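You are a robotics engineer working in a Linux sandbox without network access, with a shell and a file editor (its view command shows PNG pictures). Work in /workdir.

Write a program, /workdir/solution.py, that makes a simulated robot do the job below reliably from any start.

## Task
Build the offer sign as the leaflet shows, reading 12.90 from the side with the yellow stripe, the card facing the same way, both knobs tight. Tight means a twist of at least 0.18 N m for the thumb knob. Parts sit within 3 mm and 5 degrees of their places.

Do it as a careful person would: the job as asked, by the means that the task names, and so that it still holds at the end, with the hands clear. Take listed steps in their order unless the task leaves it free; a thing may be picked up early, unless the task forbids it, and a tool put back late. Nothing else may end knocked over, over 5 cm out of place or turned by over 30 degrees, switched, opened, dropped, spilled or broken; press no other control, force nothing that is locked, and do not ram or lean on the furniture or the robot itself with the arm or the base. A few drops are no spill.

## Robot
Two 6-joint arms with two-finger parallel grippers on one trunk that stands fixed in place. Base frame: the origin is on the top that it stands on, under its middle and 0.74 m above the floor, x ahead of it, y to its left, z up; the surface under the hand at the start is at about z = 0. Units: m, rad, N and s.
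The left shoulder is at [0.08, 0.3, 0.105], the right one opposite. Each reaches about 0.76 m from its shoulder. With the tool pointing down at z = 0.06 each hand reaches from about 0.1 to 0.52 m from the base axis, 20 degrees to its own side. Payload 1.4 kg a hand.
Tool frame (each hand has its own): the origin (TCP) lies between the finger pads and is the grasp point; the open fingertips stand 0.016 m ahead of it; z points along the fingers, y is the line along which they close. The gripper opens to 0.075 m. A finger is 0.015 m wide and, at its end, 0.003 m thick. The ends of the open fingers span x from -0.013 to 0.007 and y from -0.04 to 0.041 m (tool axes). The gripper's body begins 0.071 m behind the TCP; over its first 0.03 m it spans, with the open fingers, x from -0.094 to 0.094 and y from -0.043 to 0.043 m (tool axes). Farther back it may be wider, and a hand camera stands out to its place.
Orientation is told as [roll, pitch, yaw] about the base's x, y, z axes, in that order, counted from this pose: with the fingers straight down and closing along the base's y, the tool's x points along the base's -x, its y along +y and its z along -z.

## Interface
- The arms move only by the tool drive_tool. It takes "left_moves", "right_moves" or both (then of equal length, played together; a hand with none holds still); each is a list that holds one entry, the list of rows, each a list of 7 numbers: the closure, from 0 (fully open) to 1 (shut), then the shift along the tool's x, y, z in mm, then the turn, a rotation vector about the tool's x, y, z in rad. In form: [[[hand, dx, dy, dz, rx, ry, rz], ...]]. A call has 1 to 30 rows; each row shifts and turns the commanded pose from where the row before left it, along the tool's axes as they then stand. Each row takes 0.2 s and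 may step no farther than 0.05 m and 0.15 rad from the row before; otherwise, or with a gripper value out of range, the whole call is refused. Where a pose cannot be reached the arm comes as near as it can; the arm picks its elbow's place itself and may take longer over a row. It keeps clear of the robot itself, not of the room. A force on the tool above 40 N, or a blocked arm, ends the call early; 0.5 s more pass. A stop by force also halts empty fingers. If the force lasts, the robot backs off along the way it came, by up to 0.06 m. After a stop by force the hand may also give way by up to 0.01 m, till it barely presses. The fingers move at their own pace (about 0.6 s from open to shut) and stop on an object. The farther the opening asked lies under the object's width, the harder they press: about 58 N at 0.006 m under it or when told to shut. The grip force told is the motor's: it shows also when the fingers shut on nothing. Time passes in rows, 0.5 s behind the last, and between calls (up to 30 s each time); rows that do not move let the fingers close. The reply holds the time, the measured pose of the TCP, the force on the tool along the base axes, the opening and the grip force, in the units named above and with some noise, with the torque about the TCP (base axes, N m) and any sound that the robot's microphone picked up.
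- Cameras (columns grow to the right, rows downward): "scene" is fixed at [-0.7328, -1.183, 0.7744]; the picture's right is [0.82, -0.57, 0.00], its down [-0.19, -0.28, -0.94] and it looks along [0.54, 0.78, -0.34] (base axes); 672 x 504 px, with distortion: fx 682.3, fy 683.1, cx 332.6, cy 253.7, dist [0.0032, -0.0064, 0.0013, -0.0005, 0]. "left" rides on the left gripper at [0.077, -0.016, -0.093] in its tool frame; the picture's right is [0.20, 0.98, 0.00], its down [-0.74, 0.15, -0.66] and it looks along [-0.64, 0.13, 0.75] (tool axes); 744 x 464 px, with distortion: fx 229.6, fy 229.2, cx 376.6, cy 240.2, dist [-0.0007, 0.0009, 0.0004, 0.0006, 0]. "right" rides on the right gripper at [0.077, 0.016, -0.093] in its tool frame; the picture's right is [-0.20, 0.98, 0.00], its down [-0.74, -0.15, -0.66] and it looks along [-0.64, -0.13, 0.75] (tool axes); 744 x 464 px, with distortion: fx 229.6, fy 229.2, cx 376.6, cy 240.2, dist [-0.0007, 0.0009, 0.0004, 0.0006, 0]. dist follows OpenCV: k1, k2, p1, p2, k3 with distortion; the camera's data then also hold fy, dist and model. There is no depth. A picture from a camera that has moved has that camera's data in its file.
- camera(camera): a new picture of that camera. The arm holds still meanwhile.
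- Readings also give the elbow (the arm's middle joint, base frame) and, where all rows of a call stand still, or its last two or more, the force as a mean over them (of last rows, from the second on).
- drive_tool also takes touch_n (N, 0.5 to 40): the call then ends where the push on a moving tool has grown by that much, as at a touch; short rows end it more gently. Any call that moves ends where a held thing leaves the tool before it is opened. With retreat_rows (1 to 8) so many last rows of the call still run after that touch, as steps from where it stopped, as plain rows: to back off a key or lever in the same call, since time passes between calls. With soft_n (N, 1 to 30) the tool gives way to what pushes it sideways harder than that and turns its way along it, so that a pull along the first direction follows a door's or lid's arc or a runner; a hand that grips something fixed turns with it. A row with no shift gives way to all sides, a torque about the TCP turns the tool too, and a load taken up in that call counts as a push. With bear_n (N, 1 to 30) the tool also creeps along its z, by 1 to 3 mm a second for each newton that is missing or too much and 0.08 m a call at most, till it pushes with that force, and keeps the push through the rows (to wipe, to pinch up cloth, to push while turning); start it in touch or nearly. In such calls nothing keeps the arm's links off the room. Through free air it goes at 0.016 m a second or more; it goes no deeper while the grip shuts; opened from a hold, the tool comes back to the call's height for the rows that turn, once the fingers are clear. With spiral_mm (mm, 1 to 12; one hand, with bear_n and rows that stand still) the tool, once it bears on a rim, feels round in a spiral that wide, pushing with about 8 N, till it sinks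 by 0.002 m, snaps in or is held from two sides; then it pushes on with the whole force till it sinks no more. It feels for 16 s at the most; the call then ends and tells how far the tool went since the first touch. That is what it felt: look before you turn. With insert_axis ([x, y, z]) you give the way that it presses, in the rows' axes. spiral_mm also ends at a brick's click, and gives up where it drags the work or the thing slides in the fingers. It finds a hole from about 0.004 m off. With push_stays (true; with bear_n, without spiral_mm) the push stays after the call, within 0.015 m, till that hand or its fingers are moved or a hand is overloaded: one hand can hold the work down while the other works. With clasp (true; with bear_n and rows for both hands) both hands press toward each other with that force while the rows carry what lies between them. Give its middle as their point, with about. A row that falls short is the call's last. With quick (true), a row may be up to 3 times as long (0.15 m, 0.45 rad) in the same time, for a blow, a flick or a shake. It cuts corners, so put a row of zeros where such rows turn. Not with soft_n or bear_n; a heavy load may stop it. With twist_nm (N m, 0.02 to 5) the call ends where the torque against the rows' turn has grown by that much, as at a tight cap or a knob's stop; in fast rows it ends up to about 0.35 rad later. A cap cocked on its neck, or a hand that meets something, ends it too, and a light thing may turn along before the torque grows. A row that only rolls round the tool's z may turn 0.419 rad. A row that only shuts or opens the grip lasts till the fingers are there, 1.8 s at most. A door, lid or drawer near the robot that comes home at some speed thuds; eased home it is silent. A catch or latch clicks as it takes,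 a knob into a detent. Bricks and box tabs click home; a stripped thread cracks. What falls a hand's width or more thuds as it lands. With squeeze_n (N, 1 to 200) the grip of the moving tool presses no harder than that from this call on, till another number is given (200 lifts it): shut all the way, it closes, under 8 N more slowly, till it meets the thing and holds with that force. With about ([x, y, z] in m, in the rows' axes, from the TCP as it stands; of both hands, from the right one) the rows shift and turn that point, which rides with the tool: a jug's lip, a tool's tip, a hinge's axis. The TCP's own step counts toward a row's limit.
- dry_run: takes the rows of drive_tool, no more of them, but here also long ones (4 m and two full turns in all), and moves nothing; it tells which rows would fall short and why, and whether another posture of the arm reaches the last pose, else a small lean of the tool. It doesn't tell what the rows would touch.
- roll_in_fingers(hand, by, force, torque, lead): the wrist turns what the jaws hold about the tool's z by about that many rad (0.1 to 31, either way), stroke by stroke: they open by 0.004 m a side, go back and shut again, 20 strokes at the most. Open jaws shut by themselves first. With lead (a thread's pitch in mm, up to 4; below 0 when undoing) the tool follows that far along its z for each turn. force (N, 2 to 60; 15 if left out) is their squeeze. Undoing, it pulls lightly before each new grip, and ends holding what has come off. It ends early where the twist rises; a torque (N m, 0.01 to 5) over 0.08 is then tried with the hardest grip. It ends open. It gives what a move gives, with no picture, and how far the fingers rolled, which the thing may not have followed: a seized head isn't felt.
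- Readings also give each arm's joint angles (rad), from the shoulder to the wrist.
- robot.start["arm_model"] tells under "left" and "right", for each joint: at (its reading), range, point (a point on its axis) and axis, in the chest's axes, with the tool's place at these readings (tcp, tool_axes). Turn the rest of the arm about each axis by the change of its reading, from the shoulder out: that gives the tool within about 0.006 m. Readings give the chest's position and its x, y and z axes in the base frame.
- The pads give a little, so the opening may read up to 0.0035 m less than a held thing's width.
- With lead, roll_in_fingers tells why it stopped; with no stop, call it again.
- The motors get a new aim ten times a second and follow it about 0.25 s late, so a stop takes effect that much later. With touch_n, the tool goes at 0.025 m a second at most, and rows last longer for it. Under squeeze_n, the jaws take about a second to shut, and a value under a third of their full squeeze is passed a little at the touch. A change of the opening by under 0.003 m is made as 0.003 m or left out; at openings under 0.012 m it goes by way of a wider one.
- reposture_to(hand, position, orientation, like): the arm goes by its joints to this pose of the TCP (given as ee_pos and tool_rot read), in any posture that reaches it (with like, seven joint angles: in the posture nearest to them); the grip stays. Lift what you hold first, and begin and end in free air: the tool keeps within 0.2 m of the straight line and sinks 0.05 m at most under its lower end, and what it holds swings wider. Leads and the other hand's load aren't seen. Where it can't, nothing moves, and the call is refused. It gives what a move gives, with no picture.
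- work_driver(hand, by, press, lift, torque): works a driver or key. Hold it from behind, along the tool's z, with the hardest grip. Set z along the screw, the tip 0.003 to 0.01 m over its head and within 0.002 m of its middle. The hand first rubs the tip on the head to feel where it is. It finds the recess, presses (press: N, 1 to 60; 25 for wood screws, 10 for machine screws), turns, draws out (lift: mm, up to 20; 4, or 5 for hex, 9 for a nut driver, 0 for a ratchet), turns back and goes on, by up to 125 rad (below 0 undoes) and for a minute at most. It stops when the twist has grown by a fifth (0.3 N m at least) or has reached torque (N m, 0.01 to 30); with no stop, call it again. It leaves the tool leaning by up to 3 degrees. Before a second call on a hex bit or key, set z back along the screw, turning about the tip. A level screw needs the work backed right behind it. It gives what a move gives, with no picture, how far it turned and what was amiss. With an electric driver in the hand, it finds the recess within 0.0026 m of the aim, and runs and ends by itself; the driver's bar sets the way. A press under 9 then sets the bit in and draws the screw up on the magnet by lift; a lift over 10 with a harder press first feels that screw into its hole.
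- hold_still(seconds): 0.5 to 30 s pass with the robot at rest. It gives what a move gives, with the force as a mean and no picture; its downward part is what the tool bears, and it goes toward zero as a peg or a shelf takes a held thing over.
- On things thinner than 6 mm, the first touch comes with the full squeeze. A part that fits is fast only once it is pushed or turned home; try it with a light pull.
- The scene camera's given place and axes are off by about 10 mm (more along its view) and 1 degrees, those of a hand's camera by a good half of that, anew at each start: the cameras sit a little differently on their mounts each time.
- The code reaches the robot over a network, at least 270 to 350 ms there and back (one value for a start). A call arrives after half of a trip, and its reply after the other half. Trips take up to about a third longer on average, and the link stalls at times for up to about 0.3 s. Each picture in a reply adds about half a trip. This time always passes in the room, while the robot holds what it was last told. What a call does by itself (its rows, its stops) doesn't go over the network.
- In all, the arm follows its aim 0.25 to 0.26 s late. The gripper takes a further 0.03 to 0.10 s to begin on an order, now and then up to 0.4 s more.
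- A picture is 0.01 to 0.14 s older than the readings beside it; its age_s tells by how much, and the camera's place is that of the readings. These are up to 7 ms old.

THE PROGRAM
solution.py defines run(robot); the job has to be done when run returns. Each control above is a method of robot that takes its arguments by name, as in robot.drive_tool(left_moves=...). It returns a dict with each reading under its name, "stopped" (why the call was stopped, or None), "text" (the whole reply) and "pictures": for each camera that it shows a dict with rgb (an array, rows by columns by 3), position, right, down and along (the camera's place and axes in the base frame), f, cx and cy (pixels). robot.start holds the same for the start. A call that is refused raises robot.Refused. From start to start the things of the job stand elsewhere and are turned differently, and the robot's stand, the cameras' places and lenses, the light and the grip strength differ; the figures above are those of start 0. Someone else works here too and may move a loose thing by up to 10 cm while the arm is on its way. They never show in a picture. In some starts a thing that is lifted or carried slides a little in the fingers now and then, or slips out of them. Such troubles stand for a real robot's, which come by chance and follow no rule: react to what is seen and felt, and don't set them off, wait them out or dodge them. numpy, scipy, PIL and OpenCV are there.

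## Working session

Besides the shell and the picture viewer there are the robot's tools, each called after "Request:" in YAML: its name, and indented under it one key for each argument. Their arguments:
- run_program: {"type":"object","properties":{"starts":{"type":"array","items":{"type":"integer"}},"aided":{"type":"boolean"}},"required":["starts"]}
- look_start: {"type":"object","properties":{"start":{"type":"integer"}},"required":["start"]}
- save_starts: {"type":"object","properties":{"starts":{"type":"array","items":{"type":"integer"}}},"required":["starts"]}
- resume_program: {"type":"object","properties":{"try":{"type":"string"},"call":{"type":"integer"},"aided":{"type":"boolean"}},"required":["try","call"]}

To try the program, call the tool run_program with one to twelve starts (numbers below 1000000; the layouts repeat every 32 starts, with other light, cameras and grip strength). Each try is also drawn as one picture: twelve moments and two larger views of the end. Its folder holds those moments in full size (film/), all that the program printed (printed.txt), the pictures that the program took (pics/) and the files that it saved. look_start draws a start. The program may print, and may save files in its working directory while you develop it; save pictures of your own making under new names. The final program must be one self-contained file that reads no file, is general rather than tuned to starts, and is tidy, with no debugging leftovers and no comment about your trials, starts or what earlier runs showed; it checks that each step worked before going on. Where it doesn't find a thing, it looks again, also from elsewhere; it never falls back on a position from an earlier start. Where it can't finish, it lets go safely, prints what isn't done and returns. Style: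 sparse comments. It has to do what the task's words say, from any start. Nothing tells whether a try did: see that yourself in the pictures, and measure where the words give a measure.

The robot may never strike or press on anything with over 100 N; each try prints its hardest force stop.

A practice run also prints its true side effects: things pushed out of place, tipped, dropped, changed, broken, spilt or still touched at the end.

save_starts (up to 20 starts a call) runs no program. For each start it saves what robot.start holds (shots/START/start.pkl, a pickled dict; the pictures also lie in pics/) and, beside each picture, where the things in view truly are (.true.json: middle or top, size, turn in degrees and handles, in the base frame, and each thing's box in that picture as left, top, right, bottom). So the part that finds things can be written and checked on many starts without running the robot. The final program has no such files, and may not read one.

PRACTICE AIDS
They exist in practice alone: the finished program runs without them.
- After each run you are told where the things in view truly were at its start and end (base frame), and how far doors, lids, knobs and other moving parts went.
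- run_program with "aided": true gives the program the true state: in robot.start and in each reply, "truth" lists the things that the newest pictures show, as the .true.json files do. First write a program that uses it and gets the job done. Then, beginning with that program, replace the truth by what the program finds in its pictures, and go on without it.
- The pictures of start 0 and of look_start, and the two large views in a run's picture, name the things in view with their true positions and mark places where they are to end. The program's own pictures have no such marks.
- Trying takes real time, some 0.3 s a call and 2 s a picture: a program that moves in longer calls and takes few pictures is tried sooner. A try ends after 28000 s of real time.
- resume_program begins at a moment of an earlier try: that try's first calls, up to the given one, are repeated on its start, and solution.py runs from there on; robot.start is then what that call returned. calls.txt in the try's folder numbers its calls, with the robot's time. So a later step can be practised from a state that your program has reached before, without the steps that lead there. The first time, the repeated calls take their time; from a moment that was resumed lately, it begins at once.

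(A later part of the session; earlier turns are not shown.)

View /workdir/view/a.png

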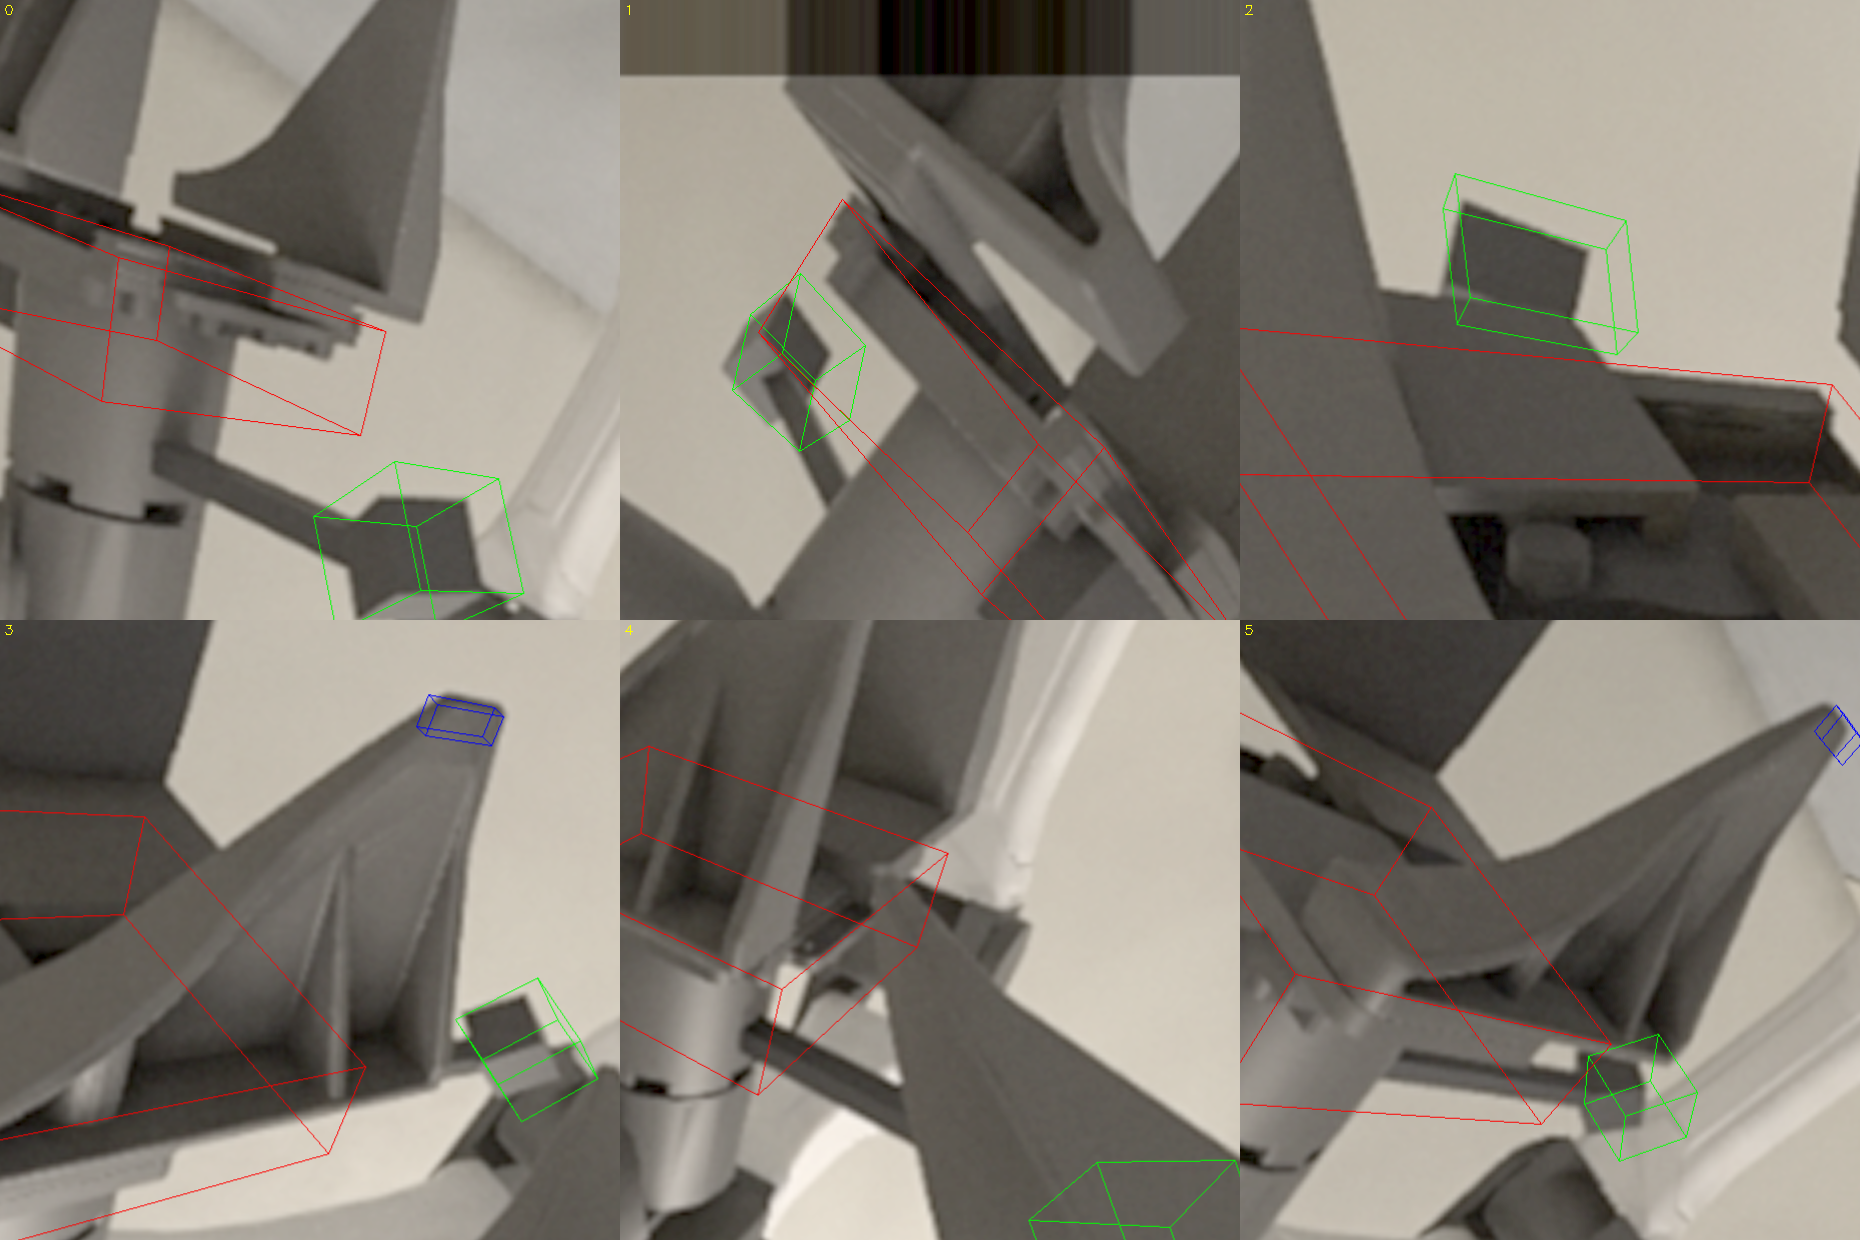

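```bash
cd /workdir && python - <<'E'
import sys;sys.path.insert(0,'/workdir/dev')
from off import *
import json
j=restore('runs/009_start1/survey.pkl');F=sorted(glob.glob('runs/009_start1/pics/*.json'))[3:]
S=pickle.load(open('shots/1/start.pkl','rb'))
def told(s): return frame(s['position'],exp_rot(log_rot(np.array([s['right'],s['down'],s['along']]).T)))
def read(r,n): return frame(r[n+'_ee_pos'],Rotation.from_euler('xyz',r[n+'_tool_rot']).as_matrix()@DOWN)
M={n:inv(read(S,n))@told(S['pictures'][n]) for n in('left','right')}
for f,p in zip(F,j.pictures):
    q=joint_angles(shifted(told(json.load(open(f)))@inv(M[p.arm.name]),-p.arm.home));print(f[-14:],((q-p.q)*1000).round(1))
E
```

```text
/010_left.json [  2.1   0.2  -2.2   4.3  -3.3 -11.8]
/013_left.json [ 2.7  2.1 -2.8  6.1  0.9 -4.6]
/016_left.json [-6.1  3.2 -8.4  7.   5.  15.8]
/018_left.json [ 0.5  1.7 -4.5  5.7 -3.6 -1. ]
/021_left.json [ 1.1 -1.9 -5.5  5.9  3.4  0.5]
/023_left.json [-0.2  0.7 -3.4  2.7  2.5 -2.7]
028_right.json [-3.5 -2.2  0.8  5.1  3.7 12.5]
030_right.json [ 0.8  1.4 -4.8  3.6 -2.7  2. ]
033_right.json [  1.6   0.9  -0.9   2.8   0.9 -13.4]
035_right.json [-1.6  2.1 -2.7  3.6  9.1 -0.5]
038_right.json [ 4.   1.8 -3.6  4.2 -4.2 -3.2]
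040_right.json [ 0.1  1.9 -4.4  4.2 -2.6  1.2]
/045_left.json [-0.  -1.6 -0.4 -2.2 -0.8  4.4]
/047_left.json [-1.9  0.4 -1.1 -0.8 10.2 14.2]
/051_left.json [  4.8  -0.8  -2.    2.5 -10.   -9.1]
055_right.json [ 6.  -2.2  1.5 -1.5  0.1 -6.5]
059_right.json [-2.5  1.5 -4.4  4.8  3.4  8.2]
062_right.json [  4.2   0.1   0.6   0.1  -2.9 -14.7]
066_right.json [ 0.5  2.7 -4.   4.3  1.3 -7.5]
068_right.json [ 1.3  0.5 -1.2  5.8 -4.2  1. ]
072_right.json [-0.1 -0.5 -2.1  4.   3.7 13.2]
076_right.json [ 1.6  1.2 -1.   3.  -0.4 -6.8]
079_right.json [ 0.8  0.4 -3.4  8.7  1.8  1.4]
083_right.json [ 0.1  3.7 -3.   6.5  0.7 11.6]
086_right.json [ -1.9   4.8 -11.5  -2.6   5.8  -2.2]
088_right.json [ -0.4  -3.4   5.5  -3.9   2.7 -11.2]
091_right.json [-0.1 -4.1  6.3 -7.3  8.9 -3.3]
/096_left.json [ 1.1  1.7 -5.   4.8  0.7 -6. ]
/098_left.json [ 1.9  3.6 -4.8  8.4 -7.7 -1.7]
/101_left.json [-0.8  5.8 -6.5  4.4  1.8  1.3]
```

```bash
cd /workdir && python - <<'E'
p='src/b_arm.py';s=open(p).read()
i=s.index('PALM = np.vstack');j=s.index('class Arm:')
s=s[:i]+'''PALM = np.vstack([grid(np.linspace(-0.085, -0.003, 6), [-0.034, -0.016, 0, 0.016, 0.034], [-0.079], [0.0105]),
                  grid([-0.044], [0], [-0.105, -0.13, -0.16, -0.19], [0.033]),
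                  [(x, -0.003 - 0.17 * x, -0.111, 0.007) for x in np.arange(0, 0.07, 0.011)],
                  [(0.088, -0.019, -0.106, 0.017)]])


def pose_told(reply, name):
    turn = Rotation.from_euler("xyz", reply[name + "_tool_rot"]).as_matrix()
    return frame(reply[name + "_ee_pos"], turn @ DOWN)


def camera_told(shot):
    return frame(shot["position"], exp_rot(log_rot(np.array([shot["right"], shot["down"], shot["along"]]).T)))


'''+s[j:]
s=s.replace('FINGER, LIMB_BALLS = finger_balls(), 13','FINGER, LIMB_BALLS = finger_balls(), 13')
s=s.replace('''limbs += [(knuckle, 0.048), (centre + 0.045 * motor, 0.036), (centre + 0.07 * motor, 0.034),
                  ((knuckle + centre) / 2 + 0.04 * motor, 0.036)]''','''limbs += [(knuckle, 0.048), (centre + 0.045 * motor, 0.036), (centre + 0.08 * motor, 0.039),
                  ((knuckle + centre) / 2 + 0.04 * motor, 0.036)]''')
s=s.replace('''        self.gap = reply[self.name + "_finger_gap"]
''','''        self.gap = reply[self.name + "_finger_gap"]
        self.read_pose(pose_told(reply, self.name))

    def read_pose(self, T):
        """A told pose has finer steps than the told joint angles."""
        q = joint_angles(shifted(T, -self.home))
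        if abs(q - self.q).max() < 0.1:
            self.q = q
''')
s=s.replace('''        self.way, self.lean, self.seen_at = np.zeros((3, 6))
        self.lag = {1: FRICTION_LAG.copy(), -1: -FRICTION_LAG}
''','''        self.way, self.lean, self.seen_at, self.bias = np.zeros((4, 6))
        self.lag = FRICTION_LAG.copy()
''')
s=s.replace('np.array([7, 14, 19, 19, 15, 17])','np.array([7, 15, 14, 14, 12, 11])')
open(p,'w').write(s)
E
cat > src/i_drive.py <<'E'
# ---------------------------------------------------------------- driving

class Driver:
    """Sends joint paths as rows, leading each joint by the lag that its friction causes."""

    def __init__(self, robot, arms):
        self.robot, self.arms = robot, arms
        self.take(robot.start)
        self.tool_from_camera = {arm: inv(camera_told(robot.start["pictures"][arm.name]))
                                 @ pose_told(robot.start, arm.name) for arm in arms}

    def take(self, reply):
        for arm in self.arms:
            arm.read(reply)
        return reply

    def picture(self, arm):
        shot = self.robot.camera(camera=arm.name)["pictures"][arm.name]
        arm.read_pose(camera_told(shot) @ self.tool_from_camera[arm])
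        return Picture(arm, self.arms, shot)

    def anchor(self, arm, q):
        """Rows only add to the commanded pose; this sets it outright."""
        T = shifted(chain(q)[2], arm.home)
        like = np.insert(q * [-arm.side, 1, 1, 1, arm.side, arm.side] + [0, 0, 0, 0, np.pi / 2, 0], 2, 0)
        angles = Rotation.from_matrix(axes(T) @ DOWN).as_euler("xyz")
        try:
            self.take(self.robot.reposture_to(hand=arm.name, position=pos(T).tolist(),
                                              orientation=angles.tolist(), like=like.tolist()))
        except self.robot.Refused:
            q = arm.q
        arm.aim, arm.goal, arm.lean = q.copy(), arm.q.copy(), np.zeros(6)

    def send(self, arm, aims, rest=2, **options):
        rows = []
        for aim in np.clip([*aims] + [aims[-1]] * rest, LOW + 0.004, HIGH - 0.004):
            for count in itertools.count(1):
                poses = chain(np.linspace(arm.aim, aim, count + 1))[2]
                steps = inv(poses[:-1]) @ poses[1:]
                turns = log_rot(axes(steps))
                if norm(pos(steps)).max() < 0.049 and norm(turns).max() < 0.148:
                    break
            rows += np.c_[np.full(count, arm.closure), pos(steps) / MM, turns].round(9).tolist()
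            arm.aim = aim
        for part in np.array_split(rows, -(-len(rows) // 30)):
            reply = self.take(self.robot.drive_tool(**{arm.name + "_moves": [part.tolist()]}, **options))
            if reply["stopped"]:
                self.anchor(arm, arm.q)
                raise Trouble(f"the {arm.name} arm stopped: {reply['stopped']}")

    def follow(self, arm, goals, push=None, rest=2):
        """Take the joints through goals. With push, a lead for their aims, the hand is meant to touch."""
        aims, start = [], arm.q
        busy = abs(np.array(goals) - start).max(0) > 0.0015
        for goal in goals:
            step = goal - arm.goal
            arm.lean = busy * np.where(abs(step) > 1e-4, np.sign(step), arm.lean)
            arm.way = np.clip(arm.way + busy * step / 0.002, -1, 1)
            aims.append(goal + arm.bias + arm.lean * arm.lag)
            arm.goal = goal
        self.send(arm, np.array(aims) + (0 if push is None else push), rest)
        if push is None:
            miss = np.clip(arm.goal - arm.q, -0.012, 0.012) * abs(arm.lean) * (abs(arm.q - start) > 0.002)
            arm.bias = np.clip(arm.bias + 0.4 * miss, -0.02, 0.02)
            arm.lag = np.clip(arm.lag + 0.25 * miss * arm.lean, 0.5 * FRICTION_LAG, 1.8 * FRICTION_LAG)
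        arm.goal = arm.q.copy()

    def travel(self, arm, corners):
        goals, last = [], arm.goal
        for corner in corners:
            poses = chain(np.linspace(last, corner, 9))[2]
            steps = between(poses[:-1], poses[1:])
            count = 3 + int(8 * max(norm(steps[:, :3]).max() / 0.04, norm(steps[:, 3:]).max() / 0.13))
            pace = np.minimum(np.minimum(np.arange(count), np.arange(count)[::-1]) * 0.45 + 0.25, 1)
            goals += list(last + (corner - last) * (pace.cumsum() / pace.sum())[:, None])
            last = corner
        self.follow(arm, goals)

    def rise(self, arm):
        """Straight up from wherever the hand is, pitching it only as far as the wrist needs."""
        T = chain(arm.q)[2]
        pitches = exp_rot(np.arange(0, 1.2, 0.03)[:, None] * -chain(arm.q)[1][1])
        goals = []
        for lift in np.arange(0.02, max(0.245 - T[2, 3], 0.03), 0.02):
            q = joint_angles(frame(pos(T) + lift * EZ, pitches @ axes(T)))
            goals += list(q[within_limits(q)][:1])
        self.anchor(arm, goals[0] if goals else arm.q)
        if goals:
            self.follow(arm, goals)

    def reach(self, arm, poses):
        """Joint goals that take the tool through poses."""
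        way = np.clip(arm.way + (arm.solve(poses[-1], arm.way) - arm.q) / 0.002, -1, 1)
        goals = arm.solve(np.array(poses), way)
        if not within_limits(goals, -0.01).all():
            raise Trouble(f"out of the {arm.name} arm's reach")
        return goals

    def line(self, arm, T, pace=0.004, push=None):
        """Straight to T, at so many metres a row."""
        start = arm.tool()
        step = between(start, T)
        count = int(max(norm(step[:3]), norm(step[3:]) / 8) / pace) + 2
        self.follow(arm, self.reach(arm, nudged(start, step * np.linspace(0, 1, count + 1)[1:, None])), push)

    def lead(self, arm, force, point):
        """How far the aims must lead for the hand to push with force at a point."""
        return arm.jacobian(arm.q).T @ np.r_[force, np.cross(point, force)] / STIFFNESS

    def settle(self, arm, T, points, tolerance, tries=6):
        """Jog sticking joints with short pulses till points of the tool lie as they would at T."""
        extra = np.full(6, 0.005)
        for _ in range(tries):
            if norm(apply(arm.tool(), points) - apply(T, points)).max() < tolerance:
                return True
            goal, start = self.reach(arm, [T])[0], arm.q
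            way = np.sign(goal - start) * (abs(goal - start) > [0.001, 0.001, 0.001, 0.0015, 0.0015, 0.002])
            self.send(arm, [goal + arm.bias + way * (arm.lag + extra), goal + arm.bias], rest=1)
            share = (arm.q - start) * way / np.maximum(abs(goal - start), 1e-4)
            extra += abs(way) * np.select([share < 0.3, share > 1.6], [0.003, -0.003], 0)
            arm.way = np.clip(arm.way + (arm.q - start) / 0.002, -1, 1)
            arm.goal, arm.lean = arm.q.copy(), np.zeros(6)
        return False

    def grip(self, arm, gap, squeeze=200):
        arm.closure, arm.lean = float(np.clip(1 - gap / FULL_GAP, 0, 1)), np.zeros(6)
        self.send(arm, [arm.q + arm.bias], rest=4 if gap else 8, squeeze_n=squeeze)
        arm.goal = arm.q.copy()
E
```

```text
(no output)
```

```bash
cd /workdir && python - <<'E'
p='src/b_arm.py';s=open(p).read()
s=s.replace('''        finger = FINGER + [0, gap / 2, 0, 0]
        hand = np.vstack([finger, finger * [1, -1, 1, 1], PALM * [1, self.side, 1, 1]])
''','''        hand = np.vstack([FINGER, FINGER * [1, -1, 1, 1], PALM * [1, self.side, 1, 1]])
        spread = np.repeat([EY / 2, -EY / 2, 0 * EY], [len(FINGER), len(FINGER), len(PALM)], 0)
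''')
s=s.replace('''        centres = np.concatenate([apply(tool, hand[:, :3]), np.stack([c for c, _ in limbs], -2)], -2)
''','''        centres = np.concatenate([apply(tool, hand[:, :3] + np.multiply.outer(gap, spread)),
                                  np.stack([c for c, _ in limbs], -2)], -2)
''')
open(p,'w').write(s)

p='src/e_belief.py';s=open(p).read()
s=s.replace('''    def put(self, thing, T, spread=ON_TABLE, arm=None):
        thing.T, thing.arm = T, arm
        self.cov[thing.slots] = self.cov[:, thing.slots] = 0
        self.loosen(thing, spread)

    def loosen(self, thing, spread):
        self.cov[thing.slots, thing.slots] += np.square(spread)
''','''    def put(self, thing, T, spread=ON_TABLE, arm=None, pivot=None):
        thing.T, thing.arm = T, arm
        self.cov[thing.slots] = self.cov[:, thing.slots] = 0
        self.loosen(thing, spread, pivot)

    def loosen(self, thing, spread, pivot=None):
        """Allow for a shift, and for a turn about pivot, that has not been seen."""
        moves = twists(np.eye(3), np.zeros(3) if pivot is None else pivot - pos(thing.T)) * spread
        self.cov[np.ix_(thing.slots, thing.slots)] += moves @ moves.T
''')
open(p,'w').write(s)

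p='src/h_plan.py';s=open(p).read()
i=s.index('def gaps_to_boxes');j=s.index('def gaps_to_balls')
s=s[:i]+'''def gaps_to_boxes(centres, radii, boxes):
    """How far each ball stays from all boxes, up to ROOMY."""
    points, radii = centres.reshape(-1, 3), np.broadcast_to(radii, centres.shape[:-1]).ravel()
    order, gaps = np.argsort(points[:, 2] - radii), np.full(len(points), ROOMY)
    points, radii = points[order], radii[order]
    lowest, reach = points[:, 2] - radii - ROOMY, radii.max() + ROOMY
    low, high = points.min(0) - reach, points.max(0) + reach
    for T, half in boxes:
        extent = abs(axes(T)) @ half
        if (pos(T) + extent > low).all() and (pos(T) - extent < high).all():
            n = np.searchsorted(lowest, T[2, 3] + extent[2])
            outside = abs((points[:n] - pos(T)) @ axes(T)) - half
            depth = np.minimum(np.maximum(np.maximum(outside[:, 0], outside[:, 1]), outside[:, 2]), 0)
            gaps[:n] = np.minimum(gaps[:n], norm(np.maximum(outside, 0)) + depth - radii[:n])
    return gaps[np.argsort(order)].reshape(centres.shape[:-1])


'''+s[j:]
i=s.index('    def clearance(');j=s.index('    def load_of')
s=s[:i]+'''    def clearance(self, arm, q, gap, boxes, load=None, working=False):
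        """The narrowest gap for each posture; load is a carried thing's points in the tool's frame.

        At work the other arm is taken to be parked, and the fingers' gaps count for more than they are.
        """
        if not len(q):
            return np.zeros(0)
        centres, radii = arm.balls(q, gap)
        fingers = 2 * len(FINGER)
        radii = radii + np.r_[np.zeros(fingers + len(PALM)), np.full(LIMB_BALLS, 0.006)]
        upper, upper_radii = centres[:, -LIMB_BALLS:][:, :4], radii[-LIMB_BALLS:][:4]
        hand = np.arange(len(radii) - LIMB_BALLS)
        if load is not None:
            centres = np.concatenate([apply(arm.tool(q), load), centres], 1)
            radii, hand = np.r_[np.zeros(len(load)), radii], np.arange(len(hand) + len(load))
        rest = np.r_[hand, len(hand) + np.arange(2, LIMB_BALLS)]
        around, below = gaps_to_boxes(centres[:, rest], radii[rest], boxes), centres[:, rest, 2] - radii[rest]
        if working:
            around[:, :fingers] *= 2.2
            below[:, :fingers] *= 6
        gaps = np.minimum(np.minimum(around, below).min(1),
                          gaps_to_balls(centres[:, hand[::3]], radii[hand[::3]], upper, upper_radii).min(1))
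        other = self.other(arm)
        balls, sizes = other.balls(mirrored(other, PARK) if working else other.q, other.gap)
        near = ((centres > balls.min(0) - 0.14) & (centres < balls.max(0) + 0.14)).all(-1).any(1)
        if near.any():
            kept = np.r_[0:fingers:4, fingers:len(sizes)]
            balls, sizes = balls[kept], sizes[kept]
            if other.held and not working:
                carried = apply(other.tool(), self.load_of(other))[::2]
                balls, sizes = np.vstack([balls, carried]), np.r_[sizes, np.zeros(len(carried))]
            gaps[near] = np.minimum(gaps[near], gaps_to_balls(centres[near], radii, balls, sizes).min(1) - 0.015)
        return gaps

'''+s[j:]
s=s.replace('''ROOMY = 0.035
''','''ROOMY = 0.035
PARK = np.array([1.0, -0.45, 1.4, 1.3, 0, 0])


def mirrored(arm, q):
    """A posture of the left arm, as this arm takes it."""
    return q * [arm.side, 1, 1, 1, arm.side, arm.side]
''')
open(p,'w').write(s)

p='src/j_survey.py';s=open(p).read()
s=s.replace('PARK = np.array([1.0, -0.45, 1.4, 1.3, 0, 0])\n','')
s=s.replace('''def mirrored(arm, q):
    return q * [arm.side, 1, 1, 1, arm.side, arm.side]


''','')
s=s.replace('''                if score > 0.45:
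                    hits''','''                if score > 0.45 and gaps_to_boxes(apply(T, shape.rim), 0, self.boxes()).min() > -0.002:
                    hits''')
s=s.replace('''            best = int(hits[1][1] > hits[0][1])
            print("card", hits[0][1], hits[1][1])
''','''            scores = [score * self.support(self.card, T, pictures) for T, score in hits]
            best = np.argmax(scores)
            print("card", scores)
''')
s=s.replace('''        if score > 0.4:
            self.settle_on(self.leaflet''','''        if score > 0.25:
            self.settle_on(self.leaflet''')
open(p,'w').write(s)
E
cat > src/k_grasp.py <<'E'
# ---------------------------------------------------------------- choosing a grasp

TIP = np.array([0, 0, 0.016])
PAD = grid(np.linspace(-0.006, 0.006, 4), [0], np.linspace(0, 0.015, 5))
OPENING, TIGHTEST = 0.012, 0.005


class Grasps:
    """Poses of the tool in a part's frame, with the width between the fingers and a cost for each."""

    def __init__(self, shape):
        poses, widths, costs = [], [], []
        for across, centre, half, tips in self.faces(shape):
            spins = rot(1, np.radians(np.arange(0, 360, 7.5)))
            turns = np.concatenate([across @ spins @ DOWN, across @ spins @ DOWN @ rot(2, np.pi)])
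            for tip in tips:
                tools = frame(centre + across @ tip - turned(turns, TIP), turns)
                share = (abs((apply(tools, PAD) - centre) @ across) <= half).all(-1).mean(1)
                lever = norm(centre + across @ tip)
                poses.append(tools[share > 0.4])
                costs.append(0.8 * (1 - share[share > 0.4]) + 2.5 * lever)
                widths += [2 * half[1]] * len(costs[-1])
        poses, costs = np.concatenate(poses), np.concatenate(costs)
        boxes = [(frame(box[:3]), box[3:]) for box in shape.boxes]
        palm = np.vstack([PALM, PALM * [1, -1, 1, 1]])
        fits = gaps_to_boxes(apply(poses, palm[:, :3]), palm[:, 3], boxes).min(1) > 0.008
        self.poses, self.widths, self.costs = poses[fits], np.array(widths)[fits], costs[fits]

    @staticmethod
    def faces(shape):
        """Pairs of faces to pinch: their axes (y across), centre, half size and places for the fingertips."""
        centre, half = shape.boxes[0, :3], shape.boxes[0, 3:]
        if shape is KNOB:
            yield np.eye(3), np.zeros(3), shape.size / 2, grid([0], [0], [-0.003, -0.006])
        elif shape is POST:
            for across in rot(2, np.array([0, QUARTER])):
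                yield across, centre, half, grid([-0.004, 0, 0.004], [0], np.arange(-0.025, 0.062, 0.017))
        elif shape is CARD:
            yield np.eye(3), centre, half, grid(np.arange(-4, 5) * 0.017, [0], [0.017, 0.004, -0.01])
        elif shape.size[0] > 0.1:
            yield np.eye(3), centre, half, grid(np.linspace(-0.11, 0.11, 21), [0], np.array([3.2, 5, 7]) * MM - half[2])
        else:
            heights = [-0.012, -0.002, 0.007, 0.013]
            yield np.eye(3), centre, half, grid(spaced(2 * half[0], 0.009, 1), [0], heights)
            yield rot(2, QUARTER), centre, half[[1, 0, 2]], grid([-0.003, 0, 0.003], [0], heights)


@cache
def grasps_of(shape):
    return Grasps(shape)


Plan = namedtuple("Plan", "cost arm grasp width goal")


class Grasper(Surveyor):
    """Finds grasps that serve both where a part is and where it has to go."""

    def hold_costs(self, arm, thing, T, lifts, among):
        """What it costs to hold a thing with each of the grasps, at T and lifted from there; inf if it can't be."""
        grasps, boxes = grasps_of(thing.shape), self.obstacles([thing])
        tools = T @ grasps.poses[among]
        gaps = np.broadcast_to(grasps.widths[among] + OPENING, tools.shape[:-2]).ravel()
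        costs, flat = np.zeros(gaps.shape), tools.reshape(-1, 4, 4)
        costs[flat[:, 2, 2] > 0.05] = np.inf
        for checked in (False, True):
            for lift in lifts:
                left = np.flatnonzero(costs < np.inf)
                q = arm.solve(shifted(flat[left], lift * EZ))
                if checked:
                    room = self.clearance(arm, q, gaps[left], boxes, working=True)
                    slack = np.minimum(np.minimum(q - LOW, HIGH - q).min(1), (q[:, 2] - ELBOW_BEND - 0.15) / 2)
                    cost = 1.5 * ramp(room, 0.02, TIGHTEST) ** 2 + ramp(slack, 0.25, 0.04) ** 2 + 0.6 * ramp(
                        norm(pos(flat[left])[:, :2] - arm.home[:2]), 0.3, 0.7)
                    costs[left] = np.where(room > TIGHTEST, np.maximum(costs[left], cost), np.inf)
                else:
                    costs[left[~within_limits(q)]] = np.inf
        return costs.reshape(tools.shape[:-2])

    def way_out(self, arm, thing, T, grasp, gap):
        """A tool pose clear of a thing at T, with a free straight way between it and the grasp."""
        tool, boxes = T @ grasp, self.obstacles([thing]) + thing.boxes(T)
        along, back = tool[:3, 0], -tool[:3, 2]
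        best = None, 0.007
        for way in (unit(EZ + back), back, EZ, unit(back + along), unit(back - along), along, -along):
            poses = shifted(tool, np.arange(1, 9)[:, None] * 0.01 * way)
            q = arm.solve(poses)
            count = np.cumprod(within_limits(q)).sum()
            count = np.cumprod(self.clearance(arm, q[:count], gap, boxes, working=True) > TIGHTEST).sum()
            for pose, room in zip(poses, self.clearance(arm, q[:count], gap, boxes)):
                if room > best[1] + 0.001:
                    best = pose, room
                if room > 0.018:
                    return pose
        return best[0]

    def fetch_costs(self, arm, thing):
        every = slice(None)
        return grasps_of(thing.shape).costs + self.hold_costs(arm, thing, thing.T, [0, thing.shape.lift], every)

    def best_plan(self, thing, options):
        """The cheapest of (cost, arm, grasp's index, goal) whose approach and retreat are free too."""
        grasps = grasps_of(thing.shape)
        for cost, arm, k, goal in sorted(options, key=lambda option: option[0])[:40]:
            grasp, gap = grasps.poses[k], grasps.widths[k] + OPENING
            if all(self.way_out(arm, thing, T, grasp, gap) is not None for T in (thing.T, goal)):
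                return Plan(cost, arm, grasp, grasps.widths[k], goal)
        return None

    def direct_plan(self, thing, seats, lifts):
        options = []
        for arm in self.arms:
            fetch = self.fetch_costs(arm, thing)
            among = np.flatnonzero(fetch < np.inf)
            for seat in seats if len(among) else ():
                costs = fetch[among] + self.hold_costs(arm, thing, seat, lifts, among)
                options += [(cost, arm, k, seat) for cost, k in zip(costs, among) if cost < np.inf]
        return self.best_plan(thing, options)
E
python - <<'E'
p='/workdir/src/a_geom.py';s=open(p).read()
s=s.replace('from functools import cached_property','from collections import namedtuple\nfrom functools import cache, cached_property')
open(p,'w').write(s)
p='/workdir/src/c_shapes.py';s=open(p).read()
s=s.replace('        self.badge = None\n','        self.badge, self.lift = None, 0.028\n')
open(p,'w').write(s)
E
cat > dev/lay.py <<'E'
# offline layouts from the truth
from off import *
import re,json,os
SH={'base':BASE,'holder':HOLDER,'card':CARD,'post':POST,'knob':KNOB,'tile rail':TILE_RAIL,'card rail':CARD_RAIL,'top rail':TOP_RAIL}
MARK=dict(one='1',two='2',nine='9',zero='0',three='3',six='6',point='.')
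class Fake:
    Refused=Exception
    start=pickle.load(open('/workdir/shots/1/start.pkl','rb'))
def layouts():
    return json.load(open('/workdir/data/layouts.json'))
def job_for(truth,cls):
    j=cls(Fake());j.surveyed=True;j.tile={};used=set()
    for a in j.arms: a.q=a.goal=a.aim=mirrored(a,PARK)
    for t in truth:
        n=tname(t['name']);c=[x for x in j.things if x.name==n and x not in used]
        if not c: continue
        x=c[0];used.add(x);T=tpose(t)
        if n=='leaflet': T=T@frame((0,-0.0295,0),LEAFLET_LEAN)
        if n=='tile': m=MARK[t['name'].split()[1]];x.shape=TILES[m];j.tile[m]=x
        j.put(x,T)
    return j
E
python - <<'E'
import sys;sys.path.insert(0,'/workdir/dev')
from lay import *
L={}
for s in list(range(10))+[30]:
    th={}
    for x in pickle.load(open(f'/workdir/data/s{s}.pkl','rb')):
        for t in x[5]: th[(t['name'],tuple(t['centre']))]={k:t[k] for k in('name','centre','yaw')}
    L[s]=list(th.values())
json.dump(L,open('/workdir/data/layouts.json','w'))
for k,v in list(SH.items())[2:]+[('1',TILES['1']),('.',TILES['.'])]:
    t=time.time();g=grasps_of(v);print(k,len(g.poses),round(time.time()-t,2))
E
```

```text
card 1752 0.05
post 1508 0.04
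knob 152 0.0
tile rail 2654 0.11
card rail 2788 0.09
top rail 2206 0.08
1 1816 0.03
. 1364 0.02
```

```bash
cd /workdir && cat > dev/plans.py <<'E'
from lay import *
def seat(j,shape,x,foot,turns): return [j.base.T@frame((x,0,foot+shape.size[2]/2-0.018),rot(2,a)) for a in turns]
def desc(p,thing):
    if p is None: return 'NONE'
    t=p.goal@p.grasp;z=t[:3,2];tilt=np.degrees(np.arccos(-z[2]))*np.sign(t[2,0]+1e-9)
    tip=apply(p.grasp,TIP)*1000
    return '%s %.1f w%d t%d (%d,%d)'%(p.arm.name[0],p.cost,p.width*1000,tilt,tip[0],tip[2])
for s,th in layouts().items():
    if len(sys.argv)>1 and s not in sys.argv[1:]: continue
    j=job_for(th,Grasper);out=[];t0=time.time()
    steps=[(j.posts[0],-.1,.018,np.arange(4)*QUARTER,[0,.026]),(j.posts[1],.1,.018,np.arange(4)*QUARTER,[0,.026]),(j.rails[0],0,.039,[0,np.pi],[0.,.04,.08,.12,.156])]
    steps+=[(j.tile[m],x,.045,[0],[0,.016]) for m,x in zip('12.90',(-.0635,-.030,-.0035,.0235,.0605))]
    steps+=[(j.rails[1],0,.090,[0,np.pi],[0,.035,.07,.105]),(j.card,0,.104,[0],[0,.013]),(j.rails[2],0,.164,[0,np.pi],[0,.03])]
    steps+=[(k,x,.176,np.arange(24)*np.pi/12,[0,.02]) for k,x in zip(j.knobs,(-.1,.1))]
    for thing,x,foot,turns,lifts in steps:
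        S=seat(j,thing.shape,x,foot,turns);p=None
        if thing.shape is KNOB:
            for a in np.arange(12)*np.pi/12:
                thing.T=thing.T@frame(R=rot(2,np.pi/12));p=j.direct_plan(thing,S,lifts)
                if p: break
        else: p=j.direct_plan(thing,S,lifts)
        out.append(desc(p,thing));thing.T=S[0]
    print(s,'%.0fs'%(time.time()-t0),' | '.join(n+':'+o for n,o in zip('P P TR 1 2 . 9 0 CR C TOP K K'.split(),out)))
E
python dev/plans.py
```

```text
0 2s P:l 0.2 w12 t-37 (0,-3) | P:l 0.2 w12 t-30 (0,13) | TR:NONE | 1:l 1.1 w14 t-37 (-10,13) | 2:NONE | .:l 1.6 w14 t0 (-4,12) | 9:l 0.4 w14 t14 (13,7) | 0:l 1.1 w14 t-37 (13,6) | CR:l 1.0 w24 t-37 (-99,-2) | C:l 0.3 w4 t-29 (-68,4) | TOP:NONE | K:l 0.3 w28 t-29 (0,-2) | K:l 0.8 w28 t-22 (0,-2)
1 2s P:l 0.5 w12 t-37 (4,-3) | P:r 0.3 w12 t-37 (0,-3) | TR:NONE | 1:r 0.8 w14 t-37 (-10,6) | 2:NONE | .:NONE | 9:r 0.7 w14 t0 (13,6) | 0:NONE | CR:l 0.6 w24 t-45 (-99,-2) | C:r 0.3 w4 t-37 (0,4) | TOP:l 0.9 w24 t-45 (0,1) | K:l 0.3 w28 t29 (0,-2) | K:l 1.2 w28 t-30 (0,-3)
2 1s P:l 0.2 w12 t-37 (0,-3) | P:l 0.2 w12 t-30 (0,13) | TR:NONE | 1:l 0.0 w14 t22 (0,7) | 2:l 1.1 w14 t22 (-13,7) | .:l 1.7 w14 t0 (-4,12) | 9:l 1.0 w14 t14 (13,7) | 0:l 1.2 w14 t-37 (13,6) | CR:l 1.2 w24 t-37 (-99,-2) | C:l 0.3 w4 t-29 (-68,4) | TOP:NONE | K:l 0.5 w28 t-22 (0,-2) | K:l 0.9 w28 t-22 (0,-3)
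3 2s P:r 0.4 w12 t-37 (0,-3) | P:r 0.3 w12 t-37 (0,-3) | TR:NONE | 1:r 0.8 w14 t-37 (-10,6) | 2:NONE | .:NONE | 9:r 1.0 w14 t-7 (4,13) | 0:r 1.7 w14 t37 (4,6) | CR:l 0.9 w24 t-45 (98,-2) | C:r 0.2 w4 t-37 (0,4) | TOP:l 0.9 w24 t-45 (0,1) | K:l 0.2 w28 t-30 (0,-3) | K:l 0.7 w28 t-45 (0,-2)
4 1s P:l 0.2 w12 t-37 (0,-3) | P:l 0.2 w12 t-14 (0,13) | TR:NONE | 1:l 0.7 w14 t-37 (-10,6) | 2:NONE | .:NONE | 9:l 0.4 w14 t7 (4,13) | 0:l 0.5 w14 t0 (4,12) | CR:NONE | C:l 0.1 w4 t-37 (0,4) | TOP:NONE | K:l 0.4 w28 t-30 (0,-3) | K:l 0.6 w28 t-22 (0,-3)
5 2s P:l 0.3 w12 t-37 (0,-3) | P:l 0.4 w12 t-37 (0,-3) | TR:NONE | 1:r 1.2 w14 t-37 (-10,6) | 2:l 1.3 w14 t14 (-13,7) | .:NONE | 9:r 1.1 w14 t-7 (4,13) | 0:NONE | CR:l 0.4 w24 t-37 (87,-2) | C:l 0.2 w4 t-37 (0,4) | TOP:l 1.1 w24 t-29 (-22,-1) | K:l 0.7 w28 t-22 (0,-3) | K:l 0.3 w28 t-29 (0,-2)
6 2s P:l 0.4 w12 t-37 (0,-3) | P:l 0.4 w12 t-37 (0,-3) | TR:NONE | 1:l 0.2 w14 t22 (0,7) | 2:NONE | .:l 1.8 w14 t0 (-4,12) | 9:NONE | 0:NONE | CR:r 1.5 w24 t-45 (110,-2) | C:r 0.6 w4 t-22 (68,4) | TOP:NONE | K:NONE | K:l 0.7 w28 t-22 (0,-2)
7 1s P:l 0.2 w12 t-37 (0,-3) | P:l 0.2 w12 t-14 (0,13) | TR:NONE | 1:l 1.2 w14 t-37 (-10,13) | 2:NONE | .:NONE | 9:l 0.6 w14 t14 (13,7) | 0:NONE | CR:l 1.2 w24 t-37 (77,-2) | C:l 0.1 w4 t-37 (0,4) | TOP:NONE | K:l 0.3 w28 t-29 (0,-2) | K:l 0.7 w28 t-22 (0,-2)
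8 2s P:r 0.3 w12 t-37 (0,-3) | P:r 0.2 w12 t-37 (0,-3) | TR:NONE | 1:NONE | 2:NONE | .:NONE | 9:NONE | 0:r 2.4 w14 t14 (-4,13) | CR:l 0.5 w24 t-45 (-99,-2) | C:r 0.1 w4 t-37 (0,4) | TOP:l 0.8 w24 t-22 (44,0) | K:l 0.4 w28 t-22 (0,-3) | K:l 0.4 w28 t-37 (0,-2)
9 2s P:l 0.4 w12 t-37 (4,-3) | P:r 0.3 w12 t-37 (0,-3) | TR:l 2.8 w24 t30 (-99,0) | 1:r 1.4 w31 t30 (0,7) | 2:NONE | .:NONE | 9:NONE | 0:l 1.2 w14 t-37 (13,6) | CR:l 0.6 w24 t-37 (87,-2) | C:r 0.3 w4 t-37 (0,4) | TOP:l 0.9 w24 t-45 (0,1) | K:l 0.7 w28 t-37 (0,-2) | K:l 0.7 w28 t-30 (0,-3)
30 2s P:r 0.3 w12 t-37 (0,-3) | P:r 0.5 w12 t-37 (0,-3) | TR:NONE | 1:NONE | 2:NONE | .:NONE | 9:NONE | 0:r 1.0 w14 t-37 (13,6) | CR:r 0.7 w24 t-37 (-88,-2) | C:r 0.7 w4 t30 (51,17) | TOP:l 1.3 w24 t-45 (32,1) | K:l 0.5 w28 t-37 (0,-2) | K:r 0.3 w28 t-37 (0,-2)
```

```bash
cd /workdir && cat > dev/plans2.py <<'E'
from lay import *
def seat(j,shape,x,foot,turns): return [j.base.T@frame((x,0,foot+shape.size[2]/2-0.018),rot(2,a)) for a in turns]
def tilt(t): return int(round(np.degrees(np.arccos(-t[2,2]))*np.sign(t[2,0]+1e-9)))
for s,th in layouts().items():
    if len(sys.argv)>1 and s not in sys.argv[1:]: continue
    j=job_for(th,Grasper);print('==',s,pos(j.base.T)[:2])
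    for p,x in zip(j.posts,(-.1,.1)): p.T=seat(j,POST,x,.018,[0])[0]
    r=j.rails[0];g=grasps_of(r.shape);S=seat(j,r.shape,0,.039,[0])[0];r.T=S;out=[]
    low=(apply(g.poses,PALM[:,:3])[...,2]-PALM[:,3]).min(1)+.007
    for a in j.arms:
        among=np.flatnonzero(low>.005);got=[]
        for drop in (.1,.07,.05,.04,.03,.02,.01,0):
            c=j.hold_costs(a,r,S,[drop,.1,.156],among);among=among[c<np.inf];c=c[c<np.inf]
            if len(among): k=among[(c+g.costs[among]).argmin()];got.append('%d:t%d,x%d,c%.1f'%(drop*1000,tilt(S@g.poses[k]),apply(g.poses[k],TIP)[0]*1000,c.min()))
        print(' TR',a.name[0],got[-3:])
    for m,x in zip('12.90',(-.0635,-.030,-.0035,.0235,.0605)):
        t=j.tile[m];g=grasps_of(t.shape);S=seat(j,t.shape,x,.045,[0])[0];o=[]
        for a in j.arms:
            c=j.hold_costs(a,t,S,[0,.016],slice(None))+g.costs;seen={}
            for k in np.argsort(c):
                if c[k]==np.inf: break
                T=S@g.poses[k];key=('F' if g.widths[k]<.015 else 'E')+('+' if (T[:3,0]@S[:3,0] if g.widths[k]<.015 else T[:3,0]@S[:3,1])>0 else '-')
                seen.setdefault(key,[]).append((tilt(T),c[k]))
            o.append(a.name[0]+':'+' '.join('%s[%d..%d]%.1f'%(k,min(x[0] for x in v),max(x[0] for x in v),v[0][1]) for k,v in seen.items()))
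        print('  ',m,' '.join(o));t.T=S
E
python dev/plans2.py 0 1 3 5 6 8 30
```

```text
== 0 [0.25 0.35]
 TR l ['30:t30,x-110,c0.6', '20:t30,x-110,c0.7', '10:t30,x-99,c0.9']
 TR r []
   1 l:F-[-8..30]0.0 F+[-45..-30]0.7 E+[45..67]1.0 E-[-75..23]1.0 r:
   2 l:F-[-8..23]0.4 r:
   . l:F-[0..0]1.6 r:
   9 l:F+[-8..22]0.4 r:
   0 l:F+[-15..22]0.3 F-[-38..52]0.7 r:F+[-75..-68]0.9
== 1 [ 0.25 -0.05]
 TR l ['50:t-45,x-99,c0.0', '40:t-45,x-110,c0.1', '30:t-45,x-110,c0.8']
 TR r ['20:t38,x88,c0.3', '10:t30,x98,c0.9', '0:t30,x98,c1.5']
   1 l:F-[-75..8]0.5 E-[-67..-60]1.2 E+[22..45]1.2 r:F+[-45..-30]0.8 E-[-67..-60]1.2 E+[22..45]1.2
   2 l:F-[-15..0]0.7 r:
   . l: r:
   9 l: r:F+[-8..15]0.6
   0 l:F-[-38..-30]0.9 r:F-[30..75]0.2 F+[-75..15]0.3
== 3 [ 0.25 -0.05]
 TR l ['50:t-45,x-99,c0.0', '40:t-45,x-110,c0.1', '30:t-45,x-110,c0.8']
 TR r ['20:t38,x88,c0.3', '10:t30,x98,c0.9', '0:t30,x98,c1.5']
   1 l:F-[-75..8]0.5 E-[-67..-60]1.2 E+[22..45]1.2 r:F+[-45..-30]0.8 E-[-67..-60]1.2 E+[22..45]1.2
   2 l:F-[-15..0]0.7 r:
   . l: r:
   9 l: r:F+[-8..15]0.6
   0 l:F-[-38..-30]0.9 r:F-[30..75]0.2 F+[-75..15]0.3
== 5 [0.25 0.1 ]
 TR l ['50:t-38,x87,c0.1', '40:t-38,x77,c0.4', '30:t-38,x77,c1.0']
 TR r ['50:t-45,x98,c0.1', '40:t-45,x110,c0.1', '30:t-45,x110,c0.8']
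   1 l:F-[-75..23]0.1 F+[30..67]0.2 E+[38..60]1.0 E-[-75..23]1.0 r:F+[-45..-30]1.0 E+[22..22]2.1
   2 l:F-[-15..15]0.4 F+[67..67]1.4 r:
   . l:F-[0..0]1.6 r:
   9 l: r:F+[-8..-8]1.1
   0 l:F-[-38..-30]0.7 r:F+[-75..0]0.5
== 6 [0.283 0.141]
 TR l ['30:t30,x-110,c0.5', '20:t30,x-99,c0.6', '10:t30,x-99,c0.8']
 TR r ['50:t-45,x98,c0.1', '40:t-45,x110,c0.2', '30:t-45,x110,c0.9']
   1 l:F-[-15..30]0.0 F+[-45..-30]0.7 E-[-75..-60]1.2 r:F+[-45..-30]1.1
   2 l:F-[-15..23]0.4 r:
   . l:F-[0..0]1.6 r:
   9 l:F+[-8..22]0.4 r:
   0 l:F+[-15..30]0.3 F-[-38..52]0.7 r:F+[-75..-8]0.6
== 8 [ 0.2  -0.05]
 TR l ['50:t-45,x-99,c0.0', '40:t-45,x-110,c0.1', '30:t-45,x-110,c0.8']
 TR r ['30:t38,x77,c0.4', '20:t38,x88,c0.6', '10:t38,x88,c0.9']
   1 l:F-[-75..8]0.5 E-[23..23]2.2 r:F+[-45..-30]0.8
   2 l:F-[-15..8]0.6 r:
   . l:F-[0..0]1.9 r:
   9 l: r:F+[-8..8]0.5
   0 l:F-[-38..-30]0.8 r:F-[30..75]0.2 F+[-75..15]0.3
== 30 [ 0.354 -0.212]
 TR l ['50:t-45,x-99,c0.3', '40:t-45,x-110,c0.3', '30:t-45,x-110,c1.0']
 TR r ['30:t22,x54,c0.4', '20:t22,x54,c0.6', '10:t22,x54,c1.5']
   1 l:F-[-75..-67]0.8 E-[45..60]1.7 r:F-[-15..23]0.1 F+[30..67]0.2 E-[-67..-60]1.2
   2 l: r:F-[-15..23]0.4
   . l: r:F-[0..0]1.7
   9 l: r:F+[0..22]0.7
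   0 l: r:F+[8..30]0.7 F-[-38..-30]0.7
```

```bash
cd /workdir && python - <<'E'
p='src/k_grasp.py';s=open(p).read()
s=s.replace('''        poses, widths, costs = [], [], []
        for across, centre, half, tips in self.faces(shape):
            spins = rot(1, np.radians(np.arange(0, 360, 7.5)))
            turns = np.concatenate([across @ spins @ DOWN, across @ spins @ DOWN @ rot(2, np.pi)])
            for tip in tips:
                tools = frame(centre + across @ tip - turned(turns, TIP), turns)
                share = (abs((apply(tools, PAD) - centre) @ across) <= half).all(-1).mean(1)
                lever = norm(centre + across @ tip)
                poses.append(tools[share > 0.4])
                costs.append(0.8 * (1 - share[share > 0.4]) + 2.5 * lever)
                widths += [2 * half[1]] * len(costs[-1])
        poses, costs = np.concatenate(poses), np.concatenate(costs)
''','''        found = []
        for face, (across, centre, half, tips) in enumerate(self.faces(shape)):
            spins = across @ rot(1, np.radians(np.arange(0, 360, 7.5))) @ DOWN
            turns = np.concatenate([spins, spins @ rot(2, np.pi)])
            for tip in centre + tips @ across.T:
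                tools = frame(tip - turned(turns, TIP), turns)
                share = (abs((apply(tools, PAD) - centre) @ across) <= half).all(-1).mean(1)
                found += [(tools[k], 2 * half[1], 0.8 * (1 - share[k]) + 2.5 * norm(tip), 100 * face + k)
                          for k in np.flatnonzero(share > 0.4)]
        poses, widths, costs, kinds = map(np.array, zip(*found))
''')
s=s.replace('''        self.poses, self.widths, self.costs = poses[fits], np.array(widths)[fits], costs[fits]
''','''        self.poses, self.widths, self.costs, self.kinds = poses[fits], widths[fits], costs[fits], kinds[fits]

    def various(self, costs, count):
        """The cheapest grasps that differ in their direction."""
        order = np.argsort(costs)[:np.isfinite(costs).sum()]
        return order[np.sort(np.unique(self.kinds[order], return_index=True)[1])][:count]
''')
s=s.replace('''            yield np.eye(3), np.zeros(3), shape.size / 2, grid([0], [0], [-0.003, -0.006])
''','''            for across in rot(2, np.arange(12) * np.pi / 12):
                yield across, np.zeros(3), shape.size / 2, grid([0], [0], [-0.003, -0.006])
''')
i=s.index('    def fetch_costs')
s=s[:i]+'''    def best_plan(self, thing, options):
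        """The cheapest of (cost, arm, grasp's index, goal) whose approach and retreat are free too."""
        grasps = grasps_of(thing.shape)
        for cost, arm, k, goal in sorted(options, key=lambda option: option[0])[:60]:
            grasp, gap = grasps.poses[k], grasps.widths[k] + OPENING
            if cost < np.inf and all(self.way_out(arm, thing, T, grasp, gap) is not None for T in (thing.T, goal)):
                return Plan(cost, arm, grasp, grasps.widths[k], goal)
        return None

    def free_spots(self, thing, turns):
        """Poses in which a thing can be set down on the table, clear of all else."""
        places = np.c_[grid(np.arange(0.08, 0.62, 0.035), np.arange(-0.7, 0.7, 0.035)), np.zeros(16 * 40)]
        places = places[self.on_bench(places) & (np.minimum(*(norm(places - arm.home) for arm in self.arms)) < 0.5)]
        rests = thing.shape.resting(turns)[RNG.integers(len(turns), size=2500)]
        poses = frame(places[RNG.integers(len(places), size=2500)], rot(2, RNG.uniform(0, 2 * np.pi, 2500))) @ rests
        room = gaps_to_boxes(apply(poses, thing.shape.rim), 0, self.obstacles([thing])).min(1)
        return poses[room > 0.022][:500]

    def plan(self, thing, seats):
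        """A plan that takes a thing to one of seats, or else one that sets it down to be grasped anew."""
        grasps, every, lifts = grasps_of(thing.shape), slice(None), [0, LIFT]
        fetch = {arm: grasps.costs + self.hold_costs(arm, thing, [thing.T], lifts, every) for arm in self.arms}
        bring = {arm: np.array([seat.cost + self.seat_costs(arm, thing, seat) for seat in seats]) for arm in self.arms}
        totals = {arm: fetch[arm] + bring[arm].min(0) for arm in self.arms}
        direct = self.best_plan(thing, [(totals[arm][k], arm, k, seats[bring[arm][:, k].argmin()])
                                        for arm in self.arms for k in np.argsort(totals[arm])[:60]])
        floor = min((grasps.costs + costs).min() for costs in bring.values())
        if thing.shape in IN_HOLDER and thing.T[2, 2] > 0.9 or direct and direct.cost < floor + 1.3:
            return direct
        spots = self.free_spots(thing, UPRIGHT)
        onward = np.full(len(spots), np.inf)
        for arm in self.arms:
            costs = grasps.costs + bring[arm].min(0)
            among = grasps.various(costs, 10)
            ways = costs[among] + self.hold_costs(arm, thing, spots[:, None], lifts, among)
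            onward = np.minimum(onward, ways.min(1, initial=np.inf))
        handy = np.argsort(onward)[:min(60, np.isfinite(onward).sum())]
        options = self.set_down_options(thing, fetch, spots[handy], 2 * onward[handy])
        if direct:
            return self.best_plan(thing, [o for o in options if o[0] + 0.5 < 2 * direct.cost]) or direct
        plan = self.best_plan(thing, options)
        if plan is None and len(handy):
            spots, goal = self.free_spots(thing, RESTS if thing.T[2, 2] < 0.9 else UPRIGHT)[:200], spots[handy[0]]
            plan = self.best_plan(thing, self.set_down_options(
                thing, fetch, spots, 6 * norm(pos(spots) - pos(goal)) + 3 * (1 - spots[:, 2, 2])))
        return plan

    def seat_costs(self, arm, thing, seat):
        return self.hold_costs(arm, thing, seat.path(), [0], slice(None))

    def set_down_options(self, thing, fetch, spots, costs):
        options = []
        for arm in self.arms:
            among = grasps_of(thing.shape).various(fetch[arm], 50)
            totals = costs[:, None] + fetch[arm][among] + self.hold_costs(arm, thing, spots[:, None], [0, LIFT], among)
            options += [(totals[i, k], arm, among[k], spots[i]) for i, k in np.argwhere(totals < np.inf)]
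        return options
'''
open(p,'w').write(s)
E
```

```text
(no output)
```

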